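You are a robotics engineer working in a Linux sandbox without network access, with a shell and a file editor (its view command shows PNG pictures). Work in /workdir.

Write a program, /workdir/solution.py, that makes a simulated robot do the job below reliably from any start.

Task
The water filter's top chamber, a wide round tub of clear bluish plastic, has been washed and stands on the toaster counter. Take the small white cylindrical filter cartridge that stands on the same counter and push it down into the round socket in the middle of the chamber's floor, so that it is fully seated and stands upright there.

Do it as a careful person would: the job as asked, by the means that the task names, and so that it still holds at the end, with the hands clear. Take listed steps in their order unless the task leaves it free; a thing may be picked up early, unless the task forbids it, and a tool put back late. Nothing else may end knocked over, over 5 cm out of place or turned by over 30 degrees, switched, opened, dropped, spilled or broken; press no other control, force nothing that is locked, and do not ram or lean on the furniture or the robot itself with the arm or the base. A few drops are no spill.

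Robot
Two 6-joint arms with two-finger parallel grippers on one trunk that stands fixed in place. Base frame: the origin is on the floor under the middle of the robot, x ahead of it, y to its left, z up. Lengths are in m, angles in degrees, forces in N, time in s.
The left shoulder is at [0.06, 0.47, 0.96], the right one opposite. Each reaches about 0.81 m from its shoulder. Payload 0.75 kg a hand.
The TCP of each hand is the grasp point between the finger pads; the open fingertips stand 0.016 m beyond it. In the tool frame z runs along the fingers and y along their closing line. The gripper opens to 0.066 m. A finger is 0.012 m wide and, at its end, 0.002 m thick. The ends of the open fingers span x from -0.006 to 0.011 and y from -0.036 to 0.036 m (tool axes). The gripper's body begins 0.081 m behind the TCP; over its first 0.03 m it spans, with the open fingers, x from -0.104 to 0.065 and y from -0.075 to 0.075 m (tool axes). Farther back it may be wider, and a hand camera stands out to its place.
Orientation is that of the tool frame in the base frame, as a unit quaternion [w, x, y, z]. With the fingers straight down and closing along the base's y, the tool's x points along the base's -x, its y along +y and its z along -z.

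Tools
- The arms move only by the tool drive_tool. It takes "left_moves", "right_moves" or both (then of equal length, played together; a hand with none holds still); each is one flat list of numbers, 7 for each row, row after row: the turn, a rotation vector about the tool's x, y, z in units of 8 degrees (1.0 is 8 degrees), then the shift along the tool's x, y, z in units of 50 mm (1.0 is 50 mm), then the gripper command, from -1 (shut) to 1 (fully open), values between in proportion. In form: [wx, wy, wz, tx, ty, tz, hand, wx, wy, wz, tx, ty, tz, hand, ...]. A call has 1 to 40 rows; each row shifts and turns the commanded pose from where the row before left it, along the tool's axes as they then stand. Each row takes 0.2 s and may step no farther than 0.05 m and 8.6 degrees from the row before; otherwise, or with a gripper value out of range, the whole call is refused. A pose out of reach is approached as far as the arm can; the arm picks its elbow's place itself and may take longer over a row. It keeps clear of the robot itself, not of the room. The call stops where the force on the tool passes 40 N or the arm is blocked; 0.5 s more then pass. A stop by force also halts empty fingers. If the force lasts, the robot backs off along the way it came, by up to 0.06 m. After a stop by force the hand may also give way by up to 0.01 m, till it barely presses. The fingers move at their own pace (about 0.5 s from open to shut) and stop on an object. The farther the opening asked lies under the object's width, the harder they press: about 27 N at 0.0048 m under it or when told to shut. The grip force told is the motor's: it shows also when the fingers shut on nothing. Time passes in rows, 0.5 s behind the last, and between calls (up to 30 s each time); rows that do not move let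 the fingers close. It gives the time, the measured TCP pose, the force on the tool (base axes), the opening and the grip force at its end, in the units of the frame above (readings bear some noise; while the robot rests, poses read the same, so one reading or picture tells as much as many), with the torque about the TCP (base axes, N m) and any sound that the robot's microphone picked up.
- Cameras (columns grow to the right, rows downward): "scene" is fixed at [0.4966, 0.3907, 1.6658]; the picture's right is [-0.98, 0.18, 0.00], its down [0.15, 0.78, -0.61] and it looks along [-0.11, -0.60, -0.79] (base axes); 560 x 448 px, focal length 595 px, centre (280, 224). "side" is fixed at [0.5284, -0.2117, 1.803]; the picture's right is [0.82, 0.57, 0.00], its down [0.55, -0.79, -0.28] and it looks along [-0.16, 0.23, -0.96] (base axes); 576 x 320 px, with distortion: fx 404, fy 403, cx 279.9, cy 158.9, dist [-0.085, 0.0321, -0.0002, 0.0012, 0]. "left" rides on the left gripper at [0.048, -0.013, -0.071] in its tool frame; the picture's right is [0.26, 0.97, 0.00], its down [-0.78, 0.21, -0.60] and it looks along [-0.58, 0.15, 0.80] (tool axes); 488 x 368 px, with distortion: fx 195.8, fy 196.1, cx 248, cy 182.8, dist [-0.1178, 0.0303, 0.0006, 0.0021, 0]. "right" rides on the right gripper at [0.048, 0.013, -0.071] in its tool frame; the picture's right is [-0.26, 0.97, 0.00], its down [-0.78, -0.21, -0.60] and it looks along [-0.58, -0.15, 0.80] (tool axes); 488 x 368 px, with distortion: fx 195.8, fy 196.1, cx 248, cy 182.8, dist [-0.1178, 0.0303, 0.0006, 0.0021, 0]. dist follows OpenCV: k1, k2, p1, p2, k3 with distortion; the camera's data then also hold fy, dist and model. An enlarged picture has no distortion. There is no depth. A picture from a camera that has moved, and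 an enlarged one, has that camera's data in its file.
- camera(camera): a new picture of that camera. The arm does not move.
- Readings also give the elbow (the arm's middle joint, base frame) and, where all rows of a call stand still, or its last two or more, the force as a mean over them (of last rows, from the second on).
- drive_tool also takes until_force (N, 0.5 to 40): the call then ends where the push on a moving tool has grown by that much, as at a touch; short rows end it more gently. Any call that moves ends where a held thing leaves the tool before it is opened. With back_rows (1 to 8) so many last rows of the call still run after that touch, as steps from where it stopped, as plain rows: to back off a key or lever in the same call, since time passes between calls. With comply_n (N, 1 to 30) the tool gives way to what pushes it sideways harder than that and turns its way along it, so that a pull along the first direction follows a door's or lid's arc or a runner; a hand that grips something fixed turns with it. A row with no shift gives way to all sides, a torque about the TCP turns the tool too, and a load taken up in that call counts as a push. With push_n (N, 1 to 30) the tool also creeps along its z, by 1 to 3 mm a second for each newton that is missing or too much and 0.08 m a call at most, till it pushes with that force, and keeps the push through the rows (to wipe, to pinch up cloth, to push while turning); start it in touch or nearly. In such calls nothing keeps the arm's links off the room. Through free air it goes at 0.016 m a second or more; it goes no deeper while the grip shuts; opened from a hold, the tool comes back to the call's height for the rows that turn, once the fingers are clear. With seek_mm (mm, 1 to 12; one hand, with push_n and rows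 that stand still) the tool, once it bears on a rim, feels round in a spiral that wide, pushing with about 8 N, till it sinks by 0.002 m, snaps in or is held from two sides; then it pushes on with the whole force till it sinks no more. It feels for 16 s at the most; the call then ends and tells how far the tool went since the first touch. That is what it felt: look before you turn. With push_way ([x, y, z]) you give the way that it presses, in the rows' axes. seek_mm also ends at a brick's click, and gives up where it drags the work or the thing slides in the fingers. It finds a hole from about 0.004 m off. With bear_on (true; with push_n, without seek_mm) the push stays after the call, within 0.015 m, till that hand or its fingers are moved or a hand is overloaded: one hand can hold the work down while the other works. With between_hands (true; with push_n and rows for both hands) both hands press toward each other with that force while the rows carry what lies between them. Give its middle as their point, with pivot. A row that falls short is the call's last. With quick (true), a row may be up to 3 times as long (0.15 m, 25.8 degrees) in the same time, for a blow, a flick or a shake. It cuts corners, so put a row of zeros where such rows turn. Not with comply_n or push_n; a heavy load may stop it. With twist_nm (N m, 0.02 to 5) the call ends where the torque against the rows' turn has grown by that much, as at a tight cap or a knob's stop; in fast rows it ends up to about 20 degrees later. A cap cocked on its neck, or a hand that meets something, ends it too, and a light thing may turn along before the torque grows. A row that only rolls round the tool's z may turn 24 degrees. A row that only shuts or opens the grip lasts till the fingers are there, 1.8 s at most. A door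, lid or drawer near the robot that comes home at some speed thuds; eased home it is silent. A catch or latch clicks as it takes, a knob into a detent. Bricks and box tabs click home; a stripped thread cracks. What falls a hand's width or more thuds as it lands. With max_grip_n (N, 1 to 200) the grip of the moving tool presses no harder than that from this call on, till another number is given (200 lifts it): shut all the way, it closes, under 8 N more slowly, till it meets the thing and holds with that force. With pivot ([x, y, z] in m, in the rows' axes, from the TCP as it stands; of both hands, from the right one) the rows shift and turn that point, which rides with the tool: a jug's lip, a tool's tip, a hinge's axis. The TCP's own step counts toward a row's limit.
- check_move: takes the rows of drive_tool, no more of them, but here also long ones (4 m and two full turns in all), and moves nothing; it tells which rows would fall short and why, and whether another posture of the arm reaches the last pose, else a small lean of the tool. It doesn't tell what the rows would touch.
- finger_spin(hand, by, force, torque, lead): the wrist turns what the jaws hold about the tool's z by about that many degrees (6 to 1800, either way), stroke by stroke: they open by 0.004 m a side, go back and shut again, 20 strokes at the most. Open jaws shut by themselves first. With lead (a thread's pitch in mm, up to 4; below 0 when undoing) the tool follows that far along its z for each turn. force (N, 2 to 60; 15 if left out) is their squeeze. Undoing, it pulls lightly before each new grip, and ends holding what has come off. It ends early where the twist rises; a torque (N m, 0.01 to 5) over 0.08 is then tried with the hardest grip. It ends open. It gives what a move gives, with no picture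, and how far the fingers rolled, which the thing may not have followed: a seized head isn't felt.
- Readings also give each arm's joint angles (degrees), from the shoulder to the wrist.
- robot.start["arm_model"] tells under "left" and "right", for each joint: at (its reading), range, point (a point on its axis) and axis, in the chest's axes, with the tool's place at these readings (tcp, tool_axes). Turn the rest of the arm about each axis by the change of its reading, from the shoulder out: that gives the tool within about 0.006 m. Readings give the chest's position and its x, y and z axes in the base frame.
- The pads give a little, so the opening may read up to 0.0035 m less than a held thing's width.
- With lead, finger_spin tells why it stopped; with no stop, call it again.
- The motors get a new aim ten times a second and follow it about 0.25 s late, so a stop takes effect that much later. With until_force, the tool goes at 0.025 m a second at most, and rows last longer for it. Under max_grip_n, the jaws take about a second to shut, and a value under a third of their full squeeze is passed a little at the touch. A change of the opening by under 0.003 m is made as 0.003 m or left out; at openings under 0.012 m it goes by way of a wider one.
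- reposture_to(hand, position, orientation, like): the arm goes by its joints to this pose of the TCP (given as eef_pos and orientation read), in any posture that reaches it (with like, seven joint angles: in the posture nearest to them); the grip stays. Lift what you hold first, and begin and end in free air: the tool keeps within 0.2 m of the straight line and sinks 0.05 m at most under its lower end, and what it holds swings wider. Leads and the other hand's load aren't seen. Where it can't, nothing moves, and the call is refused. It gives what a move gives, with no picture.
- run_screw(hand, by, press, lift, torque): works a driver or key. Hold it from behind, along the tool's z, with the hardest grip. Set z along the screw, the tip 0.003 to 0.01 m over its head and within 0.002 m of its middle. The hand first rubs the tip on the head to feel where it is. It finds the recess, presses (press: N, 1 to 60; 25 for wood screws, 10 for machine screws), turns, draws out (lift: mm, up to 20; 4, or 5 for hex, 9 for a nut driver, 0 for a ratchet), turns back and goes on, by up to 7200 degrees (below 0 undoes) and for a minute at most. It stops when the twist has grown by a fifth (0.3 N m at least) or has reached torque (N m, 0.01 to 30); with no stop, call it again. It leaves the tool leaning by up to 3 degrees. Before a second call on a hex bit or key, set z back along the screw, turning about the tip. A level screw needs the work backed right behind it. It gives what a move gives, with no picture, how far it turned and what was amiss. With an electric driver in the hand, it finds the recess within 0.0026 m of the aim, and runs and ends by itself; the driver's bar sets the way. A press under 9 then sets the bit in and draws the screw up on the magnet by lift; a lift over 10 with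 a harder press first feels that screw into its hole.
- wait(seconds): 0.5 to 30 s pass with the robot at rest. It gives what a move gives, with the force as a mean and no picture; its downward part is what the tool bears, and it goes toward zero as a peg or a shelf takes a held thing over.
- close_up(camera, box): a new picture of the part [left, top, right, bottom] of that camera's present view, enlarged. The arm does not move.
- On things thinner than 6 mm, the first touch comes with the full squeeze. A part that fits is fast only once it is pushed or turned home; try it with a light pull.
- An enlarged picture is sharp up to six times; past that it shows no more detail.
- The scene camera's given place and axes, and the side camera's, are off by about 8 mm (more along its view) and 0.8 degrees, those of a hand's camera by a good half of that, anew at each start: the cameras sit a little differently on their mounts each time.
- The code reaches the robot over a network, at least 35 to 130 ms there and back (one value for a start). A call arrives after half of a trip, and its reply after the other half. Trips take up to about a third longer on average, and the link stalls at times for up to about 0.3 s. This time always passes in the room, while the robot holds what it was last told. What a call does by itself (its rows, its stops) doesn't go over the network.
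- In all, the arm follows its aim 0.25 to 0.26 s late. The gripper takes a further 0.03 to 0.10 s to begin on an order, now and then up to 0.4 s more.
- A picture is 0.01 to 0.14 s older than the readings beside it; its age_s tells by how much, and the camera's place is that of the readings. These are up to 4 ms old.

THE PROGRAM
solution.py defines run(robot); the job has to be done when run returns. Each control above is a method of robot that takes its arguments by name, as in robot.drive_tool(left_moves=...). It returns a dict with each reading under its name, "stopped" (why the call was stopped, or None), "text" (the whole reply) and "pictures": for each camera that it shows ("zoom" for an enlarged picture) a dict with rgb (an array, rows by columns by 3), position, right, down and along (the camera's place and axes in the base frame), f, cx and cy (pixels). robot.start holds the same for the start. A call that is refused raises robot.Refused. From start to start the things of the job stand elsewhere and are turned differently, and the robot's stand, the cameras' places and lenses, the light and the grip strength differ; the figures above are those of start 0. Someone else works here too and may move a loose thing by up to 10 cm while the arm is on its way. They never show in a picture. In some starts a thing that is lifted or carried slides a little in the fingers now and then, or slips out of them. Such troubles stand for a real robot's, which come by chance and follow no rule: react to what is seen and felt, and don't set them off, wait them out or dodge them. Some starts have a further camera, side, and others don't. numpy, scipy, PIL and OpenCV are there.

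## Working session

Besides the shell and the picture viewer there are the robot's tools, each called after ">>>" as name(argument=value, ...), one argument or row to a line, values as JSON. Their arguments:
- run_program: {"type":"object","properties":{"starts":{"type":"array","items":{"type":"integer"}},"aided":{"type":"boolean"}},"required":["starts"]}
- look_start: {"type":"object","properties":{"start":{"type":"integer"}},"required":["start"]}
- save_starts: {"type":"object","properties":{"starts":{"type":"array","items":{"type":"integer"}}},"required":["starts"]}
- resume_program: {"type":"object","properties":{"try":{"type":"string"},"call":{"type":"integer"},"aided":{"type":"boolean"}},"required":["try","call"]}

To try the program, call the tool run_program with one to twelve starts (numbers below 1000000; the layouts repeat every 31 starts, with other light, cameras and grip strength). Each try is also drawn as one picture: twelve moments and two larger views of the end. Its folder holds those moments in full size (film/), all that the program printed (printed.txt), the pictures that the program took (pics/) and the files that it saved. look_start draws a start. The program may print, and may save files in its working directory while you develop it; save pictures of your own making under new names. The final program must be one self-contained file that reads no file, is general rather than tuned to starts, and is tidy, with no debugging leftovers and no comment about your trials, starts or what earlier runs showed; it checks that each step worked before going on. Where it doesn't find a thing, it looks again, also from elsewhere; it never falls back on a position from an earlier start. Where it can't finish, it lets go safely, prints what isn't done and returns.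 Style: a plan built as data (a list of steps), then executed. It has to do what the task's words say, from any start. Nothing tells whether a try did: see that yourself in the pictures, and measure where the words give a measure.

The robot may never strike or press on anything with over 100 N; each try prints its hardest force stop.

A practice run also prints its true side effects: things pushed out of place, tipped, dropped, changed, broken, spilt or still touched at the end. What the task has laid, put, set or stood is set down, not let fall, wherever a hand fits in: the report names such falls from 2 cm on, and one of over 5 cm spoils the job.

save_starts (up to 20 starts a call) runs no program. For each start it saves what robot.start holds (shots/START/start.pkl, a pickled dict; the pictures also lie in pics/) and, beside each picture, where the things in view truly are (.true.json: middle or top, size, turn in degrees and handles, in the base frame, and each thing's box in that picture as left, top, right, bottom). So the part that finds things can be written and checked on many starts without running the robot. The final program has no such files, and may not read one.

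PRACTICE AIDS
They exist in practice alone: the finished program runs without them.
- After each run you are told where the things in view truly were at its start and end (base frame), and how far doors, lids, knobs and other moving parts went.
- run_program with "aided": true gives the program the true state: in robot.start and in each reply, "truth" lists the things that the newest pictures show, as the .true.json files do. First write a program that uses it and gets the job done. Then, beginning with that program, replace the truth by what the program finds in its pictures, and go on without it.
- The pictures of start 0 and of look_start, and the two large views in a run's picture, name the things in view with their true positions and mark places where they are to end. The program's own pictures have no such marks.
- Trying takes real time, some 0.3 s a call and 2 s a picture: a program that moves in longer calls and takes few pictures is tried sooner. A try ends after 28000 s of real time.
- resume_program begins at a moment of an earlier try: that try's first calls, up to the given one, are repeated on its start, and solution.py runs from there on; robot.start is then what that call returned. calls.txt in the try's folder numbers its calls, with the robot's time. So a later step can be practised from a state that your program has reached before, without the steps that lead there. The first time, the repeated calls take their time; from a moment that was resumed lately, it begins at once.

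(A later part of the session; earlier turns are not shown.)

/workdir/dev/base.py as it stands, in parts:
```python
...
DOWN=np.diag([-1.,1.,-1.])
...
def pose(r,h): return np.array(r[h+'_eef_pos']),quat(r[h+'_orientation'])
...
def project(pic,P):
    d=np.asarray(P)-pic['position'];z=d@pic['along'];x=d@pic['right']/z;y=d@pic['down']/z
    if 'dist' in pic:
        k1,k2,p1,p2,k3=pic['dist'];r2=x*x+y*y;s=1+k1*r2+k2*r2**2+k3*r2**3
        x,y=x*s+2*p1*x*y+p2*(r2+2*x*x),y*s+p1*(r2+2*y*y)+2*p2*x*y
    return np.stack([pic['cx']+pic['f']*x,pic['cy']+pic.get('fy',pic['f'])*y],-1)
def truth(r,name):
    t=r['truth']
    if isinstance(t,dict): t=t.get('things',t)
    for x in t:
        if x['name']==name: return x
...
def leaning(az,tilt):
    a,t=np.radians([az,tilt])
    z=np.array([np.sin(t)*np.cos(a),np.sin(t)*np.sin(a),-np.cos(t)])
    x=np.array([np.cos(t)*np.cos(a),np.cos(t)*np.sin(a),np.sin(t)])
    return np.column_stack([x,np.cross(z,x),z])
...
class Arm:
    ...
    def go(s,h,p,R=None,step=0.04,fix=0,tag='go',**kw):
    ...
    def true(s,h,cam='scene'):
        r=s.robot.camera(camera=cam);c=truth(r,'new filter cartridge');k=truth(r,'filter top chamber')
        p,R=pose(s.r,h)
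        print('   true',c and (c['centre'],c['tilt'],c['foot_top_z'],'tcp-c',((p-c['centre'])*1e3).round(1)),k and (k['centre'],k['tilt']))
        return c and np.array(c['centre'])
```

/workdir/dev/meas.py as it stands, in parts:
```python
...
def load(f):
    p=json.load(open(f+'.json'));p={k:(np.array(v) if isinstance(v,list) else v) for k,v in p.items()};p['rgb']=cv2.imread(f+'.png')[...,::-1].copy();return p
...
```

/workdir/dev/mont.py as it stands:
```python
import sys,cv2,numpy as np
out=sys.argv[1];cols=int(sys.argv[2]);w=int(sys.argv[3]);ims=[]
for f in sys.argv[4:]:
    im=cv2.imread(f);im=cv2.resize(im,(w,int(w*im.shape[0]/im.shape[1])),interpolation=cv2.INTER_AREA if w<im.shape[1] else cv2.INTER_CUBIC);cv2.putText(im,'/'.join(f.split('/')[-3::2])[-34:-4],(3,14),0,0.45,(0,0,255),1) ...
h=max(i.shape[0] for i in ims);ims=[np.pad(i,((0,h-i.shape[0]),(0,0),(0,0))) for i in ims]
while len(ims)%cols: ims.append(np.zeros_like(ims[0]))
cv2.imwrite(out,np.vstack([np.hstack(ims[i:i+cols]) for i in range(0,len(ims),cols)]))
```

View /workdir/m.png

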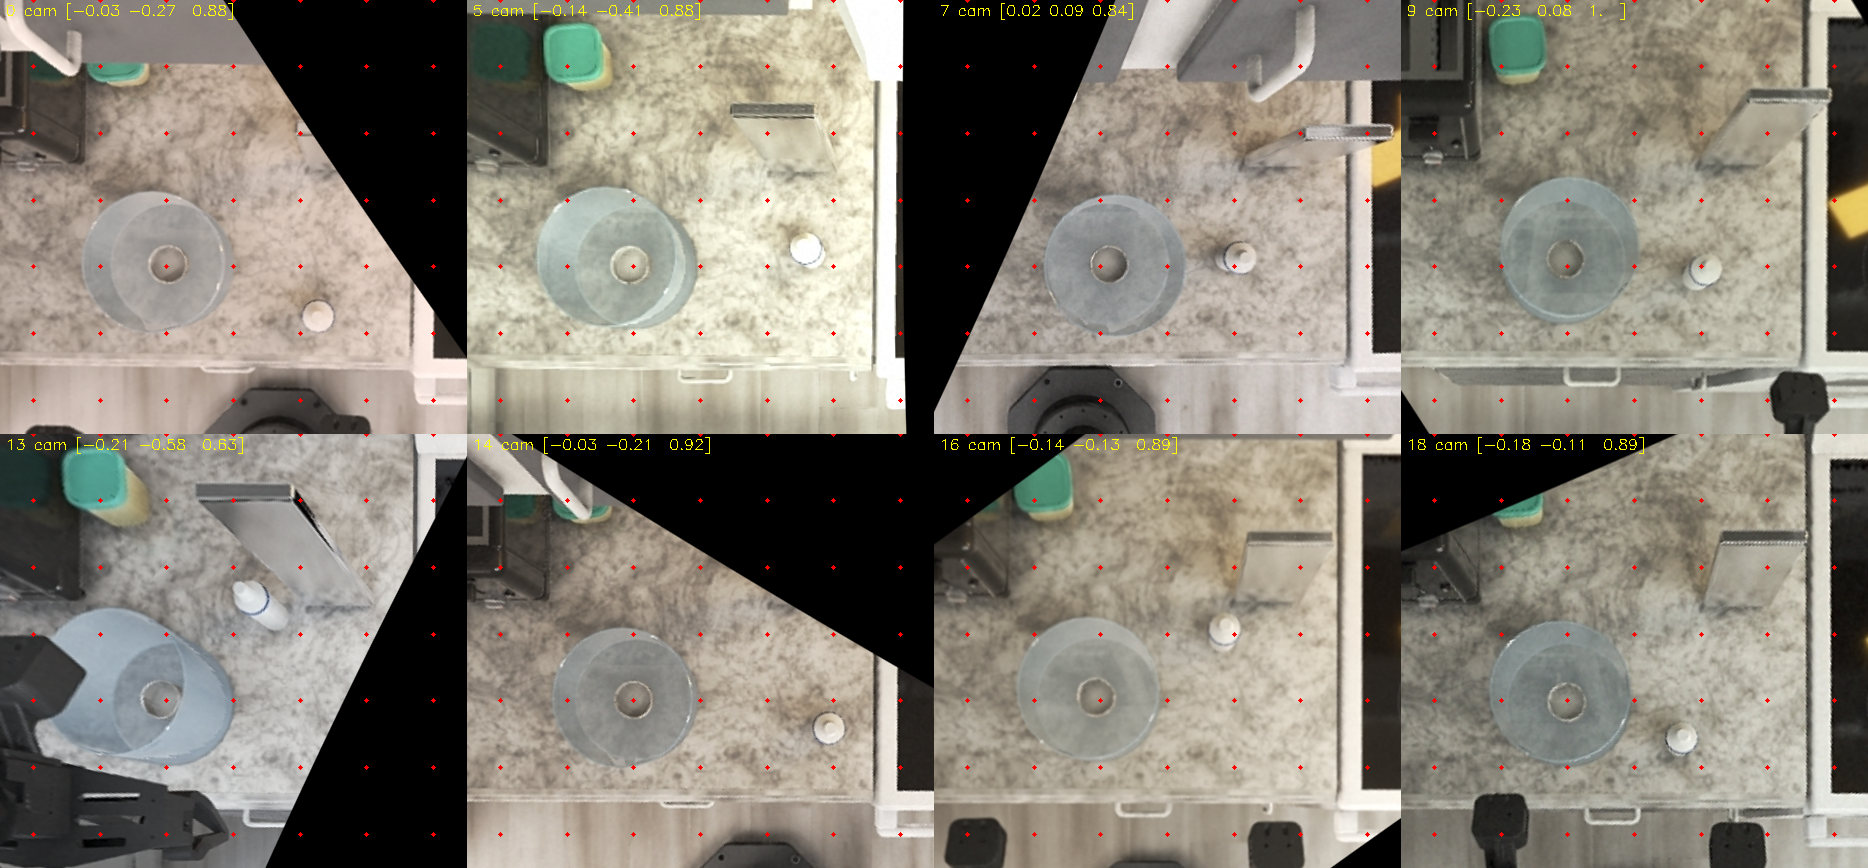

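View /workdir/runs/011_start13/film/11_17s.png

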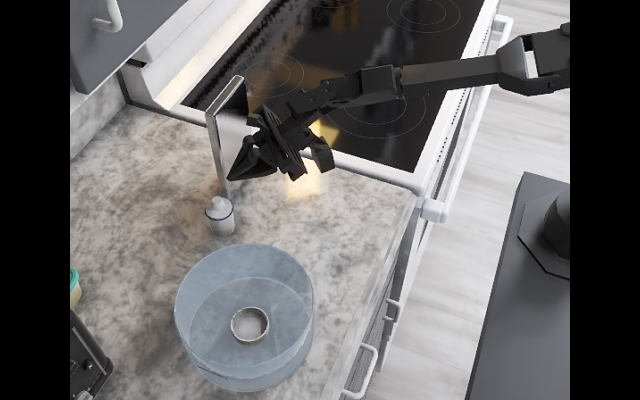

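```bash
cd /workdir; ls runs/011_start0 | tr '\n' ' '; python3 - <<'E'
import pickle,numpy as np,cv2
ims=[]
for r,tags in (('011_start0',[('near',1),('close',1),('at',1),('outside',0)]),('011_start6',[('close',1),('outside',0),('over',0),('down73',0)])):
    d=pickle.load(open(f'runs/{r}/data.pkl','rb'))
    for t,z in tags:
        s=[x for x in d['shots'] if x['tag']==t and (x.get('box') is not None)==z][-1]
        ims.append(s['pic']['rgb'])
print(s['pic'].keys())
cv2.imwrite('m.png',np.vstack([np.hstack(ims[:4]),np.hstack(ims[4:])])[...,::-1])
E
```

```text
calls.txt data.pkl film film.png pics printed.txt solution.py dict_keys(['position', 'right', 'down', 'along', 'f', 'cx', 'cy', 'fy', 'dist', 'model', 'age_s', 'rgb'])Traceback (most recent call last):
  File "<stdin>", line 9, in <module>
    return _nx.concatenate(arrs, 1, dtype=dtype, casting=casting)
           ~~~~~~~~~~~~~~~^^^^^^^^^^^^^^^^^^^^^^^^^^^^^^^^^^^^^^^
ValueError: all the input array dimensions except for the concatenation axis must match exactly, but along dimension 0, the array at index 0 has size 372 and the array at index 3 has size 368
```

View /workdir/m.png

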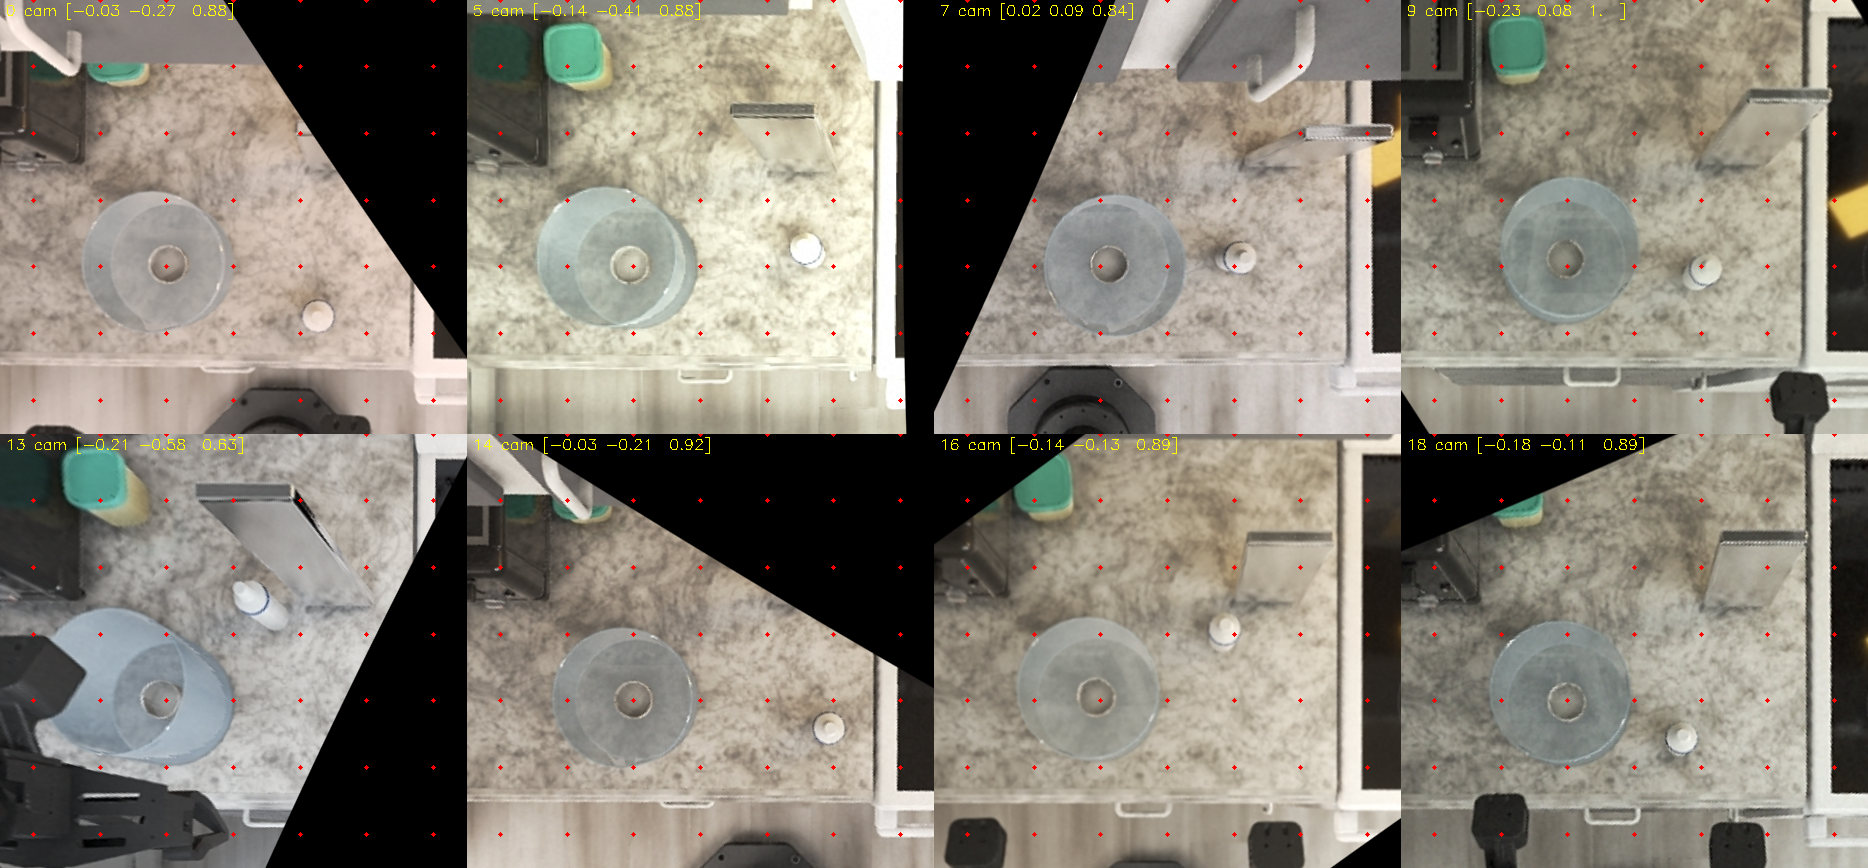

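```bash
cd /workdir; python3 - <<'E'
import pickle,numpy as np,cv2
ims=[]
for r,tags in (('011_start0',[('near',1),('close',1),('at',1),('outside',0)]),('011_start6',[('close',1),('outside',0),('over',0),('down73',0)])):
    d=pickle.load(open(f'runs/{r}/data.pkl','rb'))
    for t,z in tags:
        s=[x for x in d['shots'] if x['tag']==t and (x.get('box') is not None)==z][-1]
        ims.append(s['pic']['rgb'][:368,:488])
        if z: print(s['pic']['rgb'].shape,{k:v for k,v in s['pic'].items() if k in('f','cx','cy','fy')})
cv2.imwrite('m2.png',np.vstack([np.hstack(ims[:4]),np.hstack(ims[4:])])[...,::-1])
E
```

```text
(372, 488, 3) {'f': 371.1, 'cx': 245.3, 'cy': 191.2}
(372, 488, 3) {'f': 371.1, 'cx': 245.3, 'cy': 191.2}
(372, 488, 3) {'f': 371.1, 'cx': 245.3, 'cy': 191.2}
(372, 488, 3) {'f': 371.1, 'cx': 245.3, 'cy': 191.2}
```

View /workdir/m2.png

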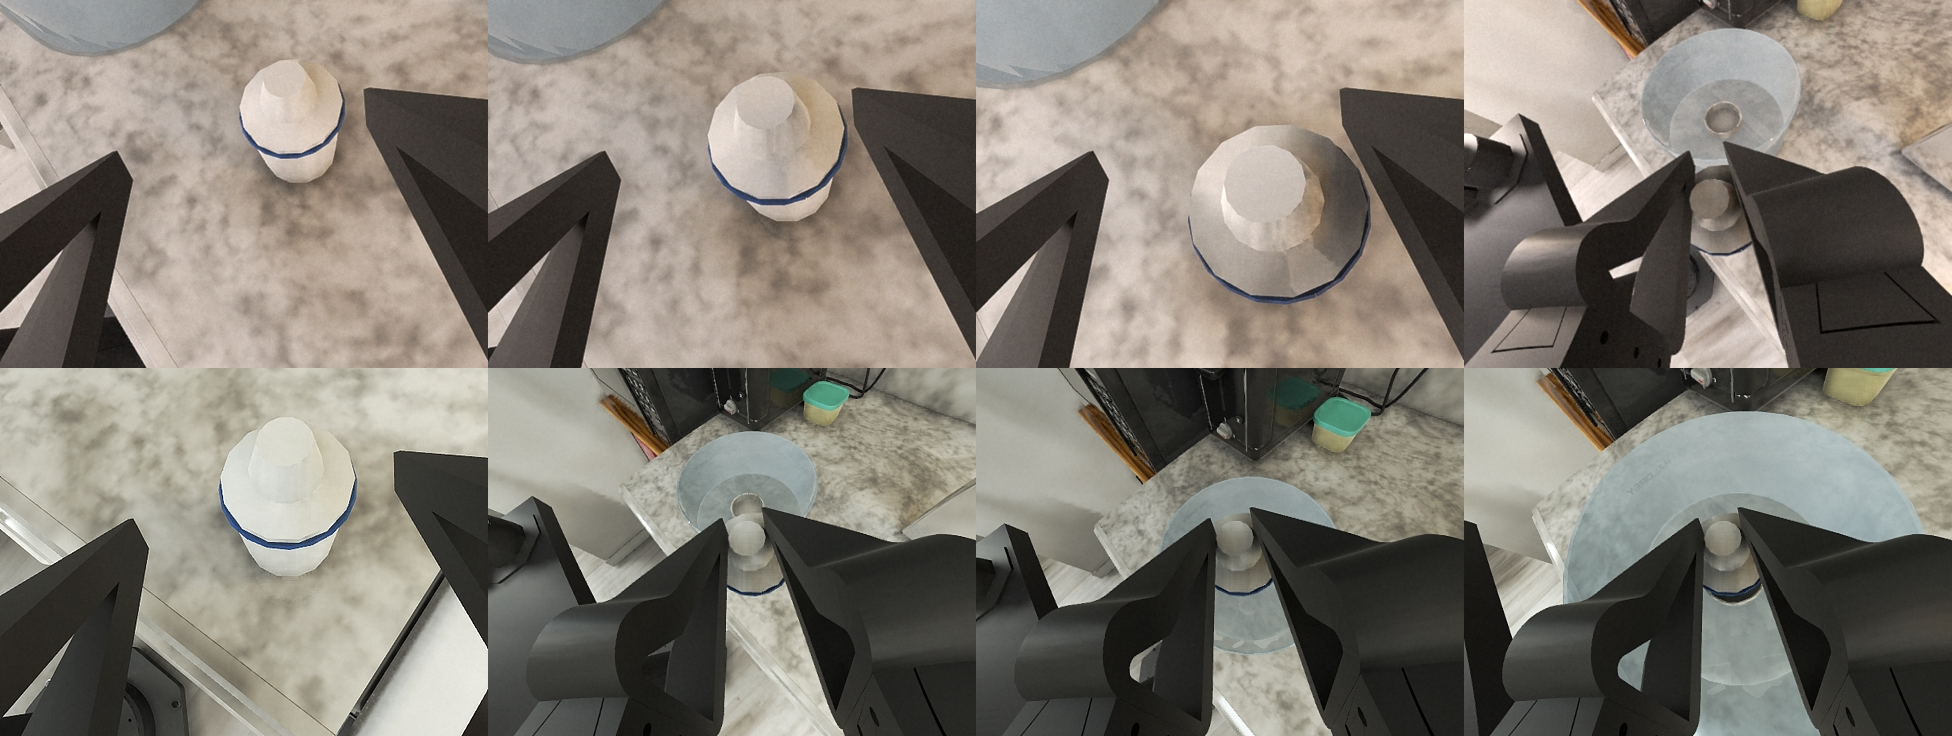

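```bash
cd /workdir; cat dev/base.py > solution.py; cat >> solution.py <<'E'
import io,contextlib
def run(robot):
    with contextlib.redirect_stdout(io.StringIO()): job(robot)
def job(robot):
    A=Arm(robot);r=robot.start;h='right';out=[]
    c=np.array(truth(r,'new filter cartridge')['centre']);s=np.array(truth(r,'filter cartridge socket')['top'])
    F=np.diag([-1.,-1,1])
    def snap(P,w,hh=h):
        r=robot.camera(camera=hh);pic=r['pictures'][hh];u,v=project(pic,P)
        z=robot.close_up(camera=hh,box=[int(u-w),int(v-w*.75),int(u+w),int(v+w*.75)]);out.append((pic,z['pictures']['zoom'],z['truth'],pose(A.r,'left'),pose(A.r,'right')))
    A.go('left',np.array([0.28,0.45,1.12]),DOWN)
    R=leaning(25,54)@F
    A.go(h,np.array([0.38,-0.3,1.05]),R)
    c=A.true(h);A.go(h,c+[-0.1,-0.045,0.05],R,fix=1)
    c=A.true(h);A.go(h,c+[-0.07,-0.03,0.02],R,fix=2,step=0.01);snap(c,75)
    A.go(h,c+[-0.13,-0.03,0.05],R)
    R=leaning(45,54)@F
    A.go(h,s+[-0.17,-0.15,0.07],R,fix=2);snap(s+[0,0,0.04],110)
    A.go(h,s+[-0.14,-0.13,0.2],leaning(45,30)@F,fix=1);snap(s,90)
    A.go(h,np.array([0.25,-0.12,1.12]),leaning(80,54)@F,fix=1)
    A.go('left',np.array([0.36,0.17,1.11]),leaning(-5,50)@F,fix=1);snap(np.array([0.29,0.17,1.16]),110)
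    pickle.dump(out,open('data.pkl','wb'))
E
```

```text
(no output)
```

>>> run_program(
  starts=[7],
  aided=true,
)

```text
start 7: the program ran to its end; ended at 26 s after 27 calls; force stops 0; side effects: none; picture: runs/012_start7/film.png
truly, at the start (base frame, m): new filter cartridge middle [0.569, -0.171, 0.947], turned 4.0 degrees; filter cartridge socket top [0.56, 0.01, 0.918], turned 180.0 degrees; filter top chamber middle [0.56, 0.01, 0.955], turned 180.0 degrees; microwave drink button middle [0.58, 0.325, 1.045], slid to -0.0 (shut 0.0, open 0.002)
truly, at the end (base frame, m): new filter cartridge middle [0.569, -0.171, 0.947], turned 4.0 degrees; filter cartridge socket top [0.56, 0.01, 0.918], turned 180.0 degrees; microwave drink button middle [0.58, 0.325, 1.045], slid to -0.0 (shut 0.0, open 0.002); microwave six minute button middle [0.58, 0.325, 0.998], slid to -0.0 (shut 0.0, open 0.002); microwave potato button middle [0.58, 0.351, 1.045], slid to -0.0 (shut 0.0, open 0.002); microwave two minute button middle [0.58, 0.351, 1.021], slid to -0.0 (shut 0.0, open 0.002); microwave plus sixty seconds button middle [0.58, 0.325, 0.974], slid to -0.0 (shut 0.0, open 0.002); microwave five minute button middle [0.58, 0.351, 0.998], slid to -0.0 (shut 0.0, open 0.002); microwave popcorn button middle [0.58, 0.377, 1.045], slid to -0.0 (shut 0.0, open 0.002); filter top chamber middle [0.56, 0.01, 0.955], turned 180.0 degrees; microwave one minute button middle [0.58, 0.377, 1.021], slid to -0.0 (shut 0.0, open 0.002); microwave start button middle [0.58, 0.325, 0.946], slid to -0.0 (shut 0.0, open 0.002); microwave plus thirty seconds button middle [0.58, 0.351, 0.974], slid to -0.0 (shut 0.0, open 0.002); microwave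 four minute button middle [0.58, 0.377, 0.998], slid to -0.0 (shut 0.0, open 0.002); microwave plus ten seconds button middle [0.58, 0.377, 0.974], slid to -0.0 (shut 0.0, open 0.002); microwave stop button middle [0.58, 0.377, 0.946], slid to -0.0 (shut 0.0, open 0.002)
truly, parts that move: microwave drink button slides from 0 (shut) to 2 (open) mm: -0 at the start, -0 to -0 on the way, -0 at the end; microwave door turns from 0 (shut) to 92 (open) degrees: 0 at the start, 0 to 0 on the way, 0 at the end; microwave door release button slides from 0 (shut) to 2 (open) mm: -0 at the start, -0 to -0 on the way, -0 at the end; cutlery drawer slides from 0 (shut) to 417 (open) mm: 0 at the start, 0 to 0 on the way, 0 at the end; toaster cancel button slides from 0 (shut) to 2 (open) mm: -0 at the start, -0 to -0 on the way, -0 at the end; toaster shade dial turns from 0 (shut) to 200 (open) degrees: 100 at the start, 100 to 100 on the way, 100 at the end; toaster lever slides from 0 (shut) to 55 (open) mm: -0 at the start, -0 to -0 on the way, -0 at the end; microwave six minute button slides from 0 (shut) to 2 (open) mm: -0 at the start, -0 to -0 on the way, -0 at the end
```

```bash
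cd /workdir; python3 dev/mont.py m2.png 2 976 $(ls -d runs/* | tail -1)/pics/*zoom.png; python3 -c "
import pickle,glob,numpy as np
np.set_printoptions(precision=4,suppress=True)
for a,z,t,l,r in pickle.load(open(sorted(glob.glob('runs/*'))[-1]+'/data.pkl','rb')): print({k:(v.shape if k=='rgb' else v) for k,v in z.items()},[x['centre'] for x in t if 'cartridge' in x['name'] and 'centre' in x])
print(l)"
```

```text
{'position': array([ 0.4185, -0.2249,  0.9702]), 'right': array([-0.2724,  0.9401,  0.2051]), 'down': array([ 0.0578, -0.1968,  0.9788]), 'along': array([ 0.9604,  0.2784, -0.0007]), 'f': 611.5, 'cx': 224.6, 'cy': 287.2, 'age_s': 0.047, 'rgb': (372, 488, 3)} [[0.569, -0.171, 0.947]]
{'position': array([ 0.3211, -0.1924,  0.9914]), 'right': array([-0.5793,  0.787 ,  0.2125]), 'down': array([ 0.1298, -0.1684,  0.9771]), 'along': array([ 0.8048,  0.5935, -0.0046]), 'f': 404.9, 'cx': 226.3, 'cy': 237.2, 'age_s': 0.034, 'rgb': (372, 488, 3)} [[0.569, -0.171, 0.947]]
{'position': array([ 0.3604, -0.1657,  1.157 ]), 'right': array([-0.5185,  0.8466,  0.1203]), 'down': array([0.4101, 0.1227, 0.9038]), 'along': array([ 0.7504,  0.5179, -0.4108]), 'f': 491.2, 'cx': 220.0, 'cy': 363.4, 'age_s': 0.045, 'rgb': (372, 488, 3)} [[0.569, -0.171, 0.947]]
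{'position': array([ 0.2216, -0.2019,  1.1216]), 'right': array([-0.9283,  0.3088,  0.2071]), 'down': array([ 0.1971, -0.0638,  0.9783]), 'along': array([ 0.3154,  0.949 , -0.0016]), 'f': 405.7, 'cx': 174.6, 'cy': 154.9, 'age_s': 0.026, 'rgb': (372, 488, 3)} [[0.569, -0.171, 0.947]]
(array([0.3612, 0.1676, 1.1112]), array([[-0.6319,  0.0886,  0.77  ],
       [ 0.0595,  0.9961, -0.0657],
       [-0.7728,  0.0043, -0.6347]]))
```

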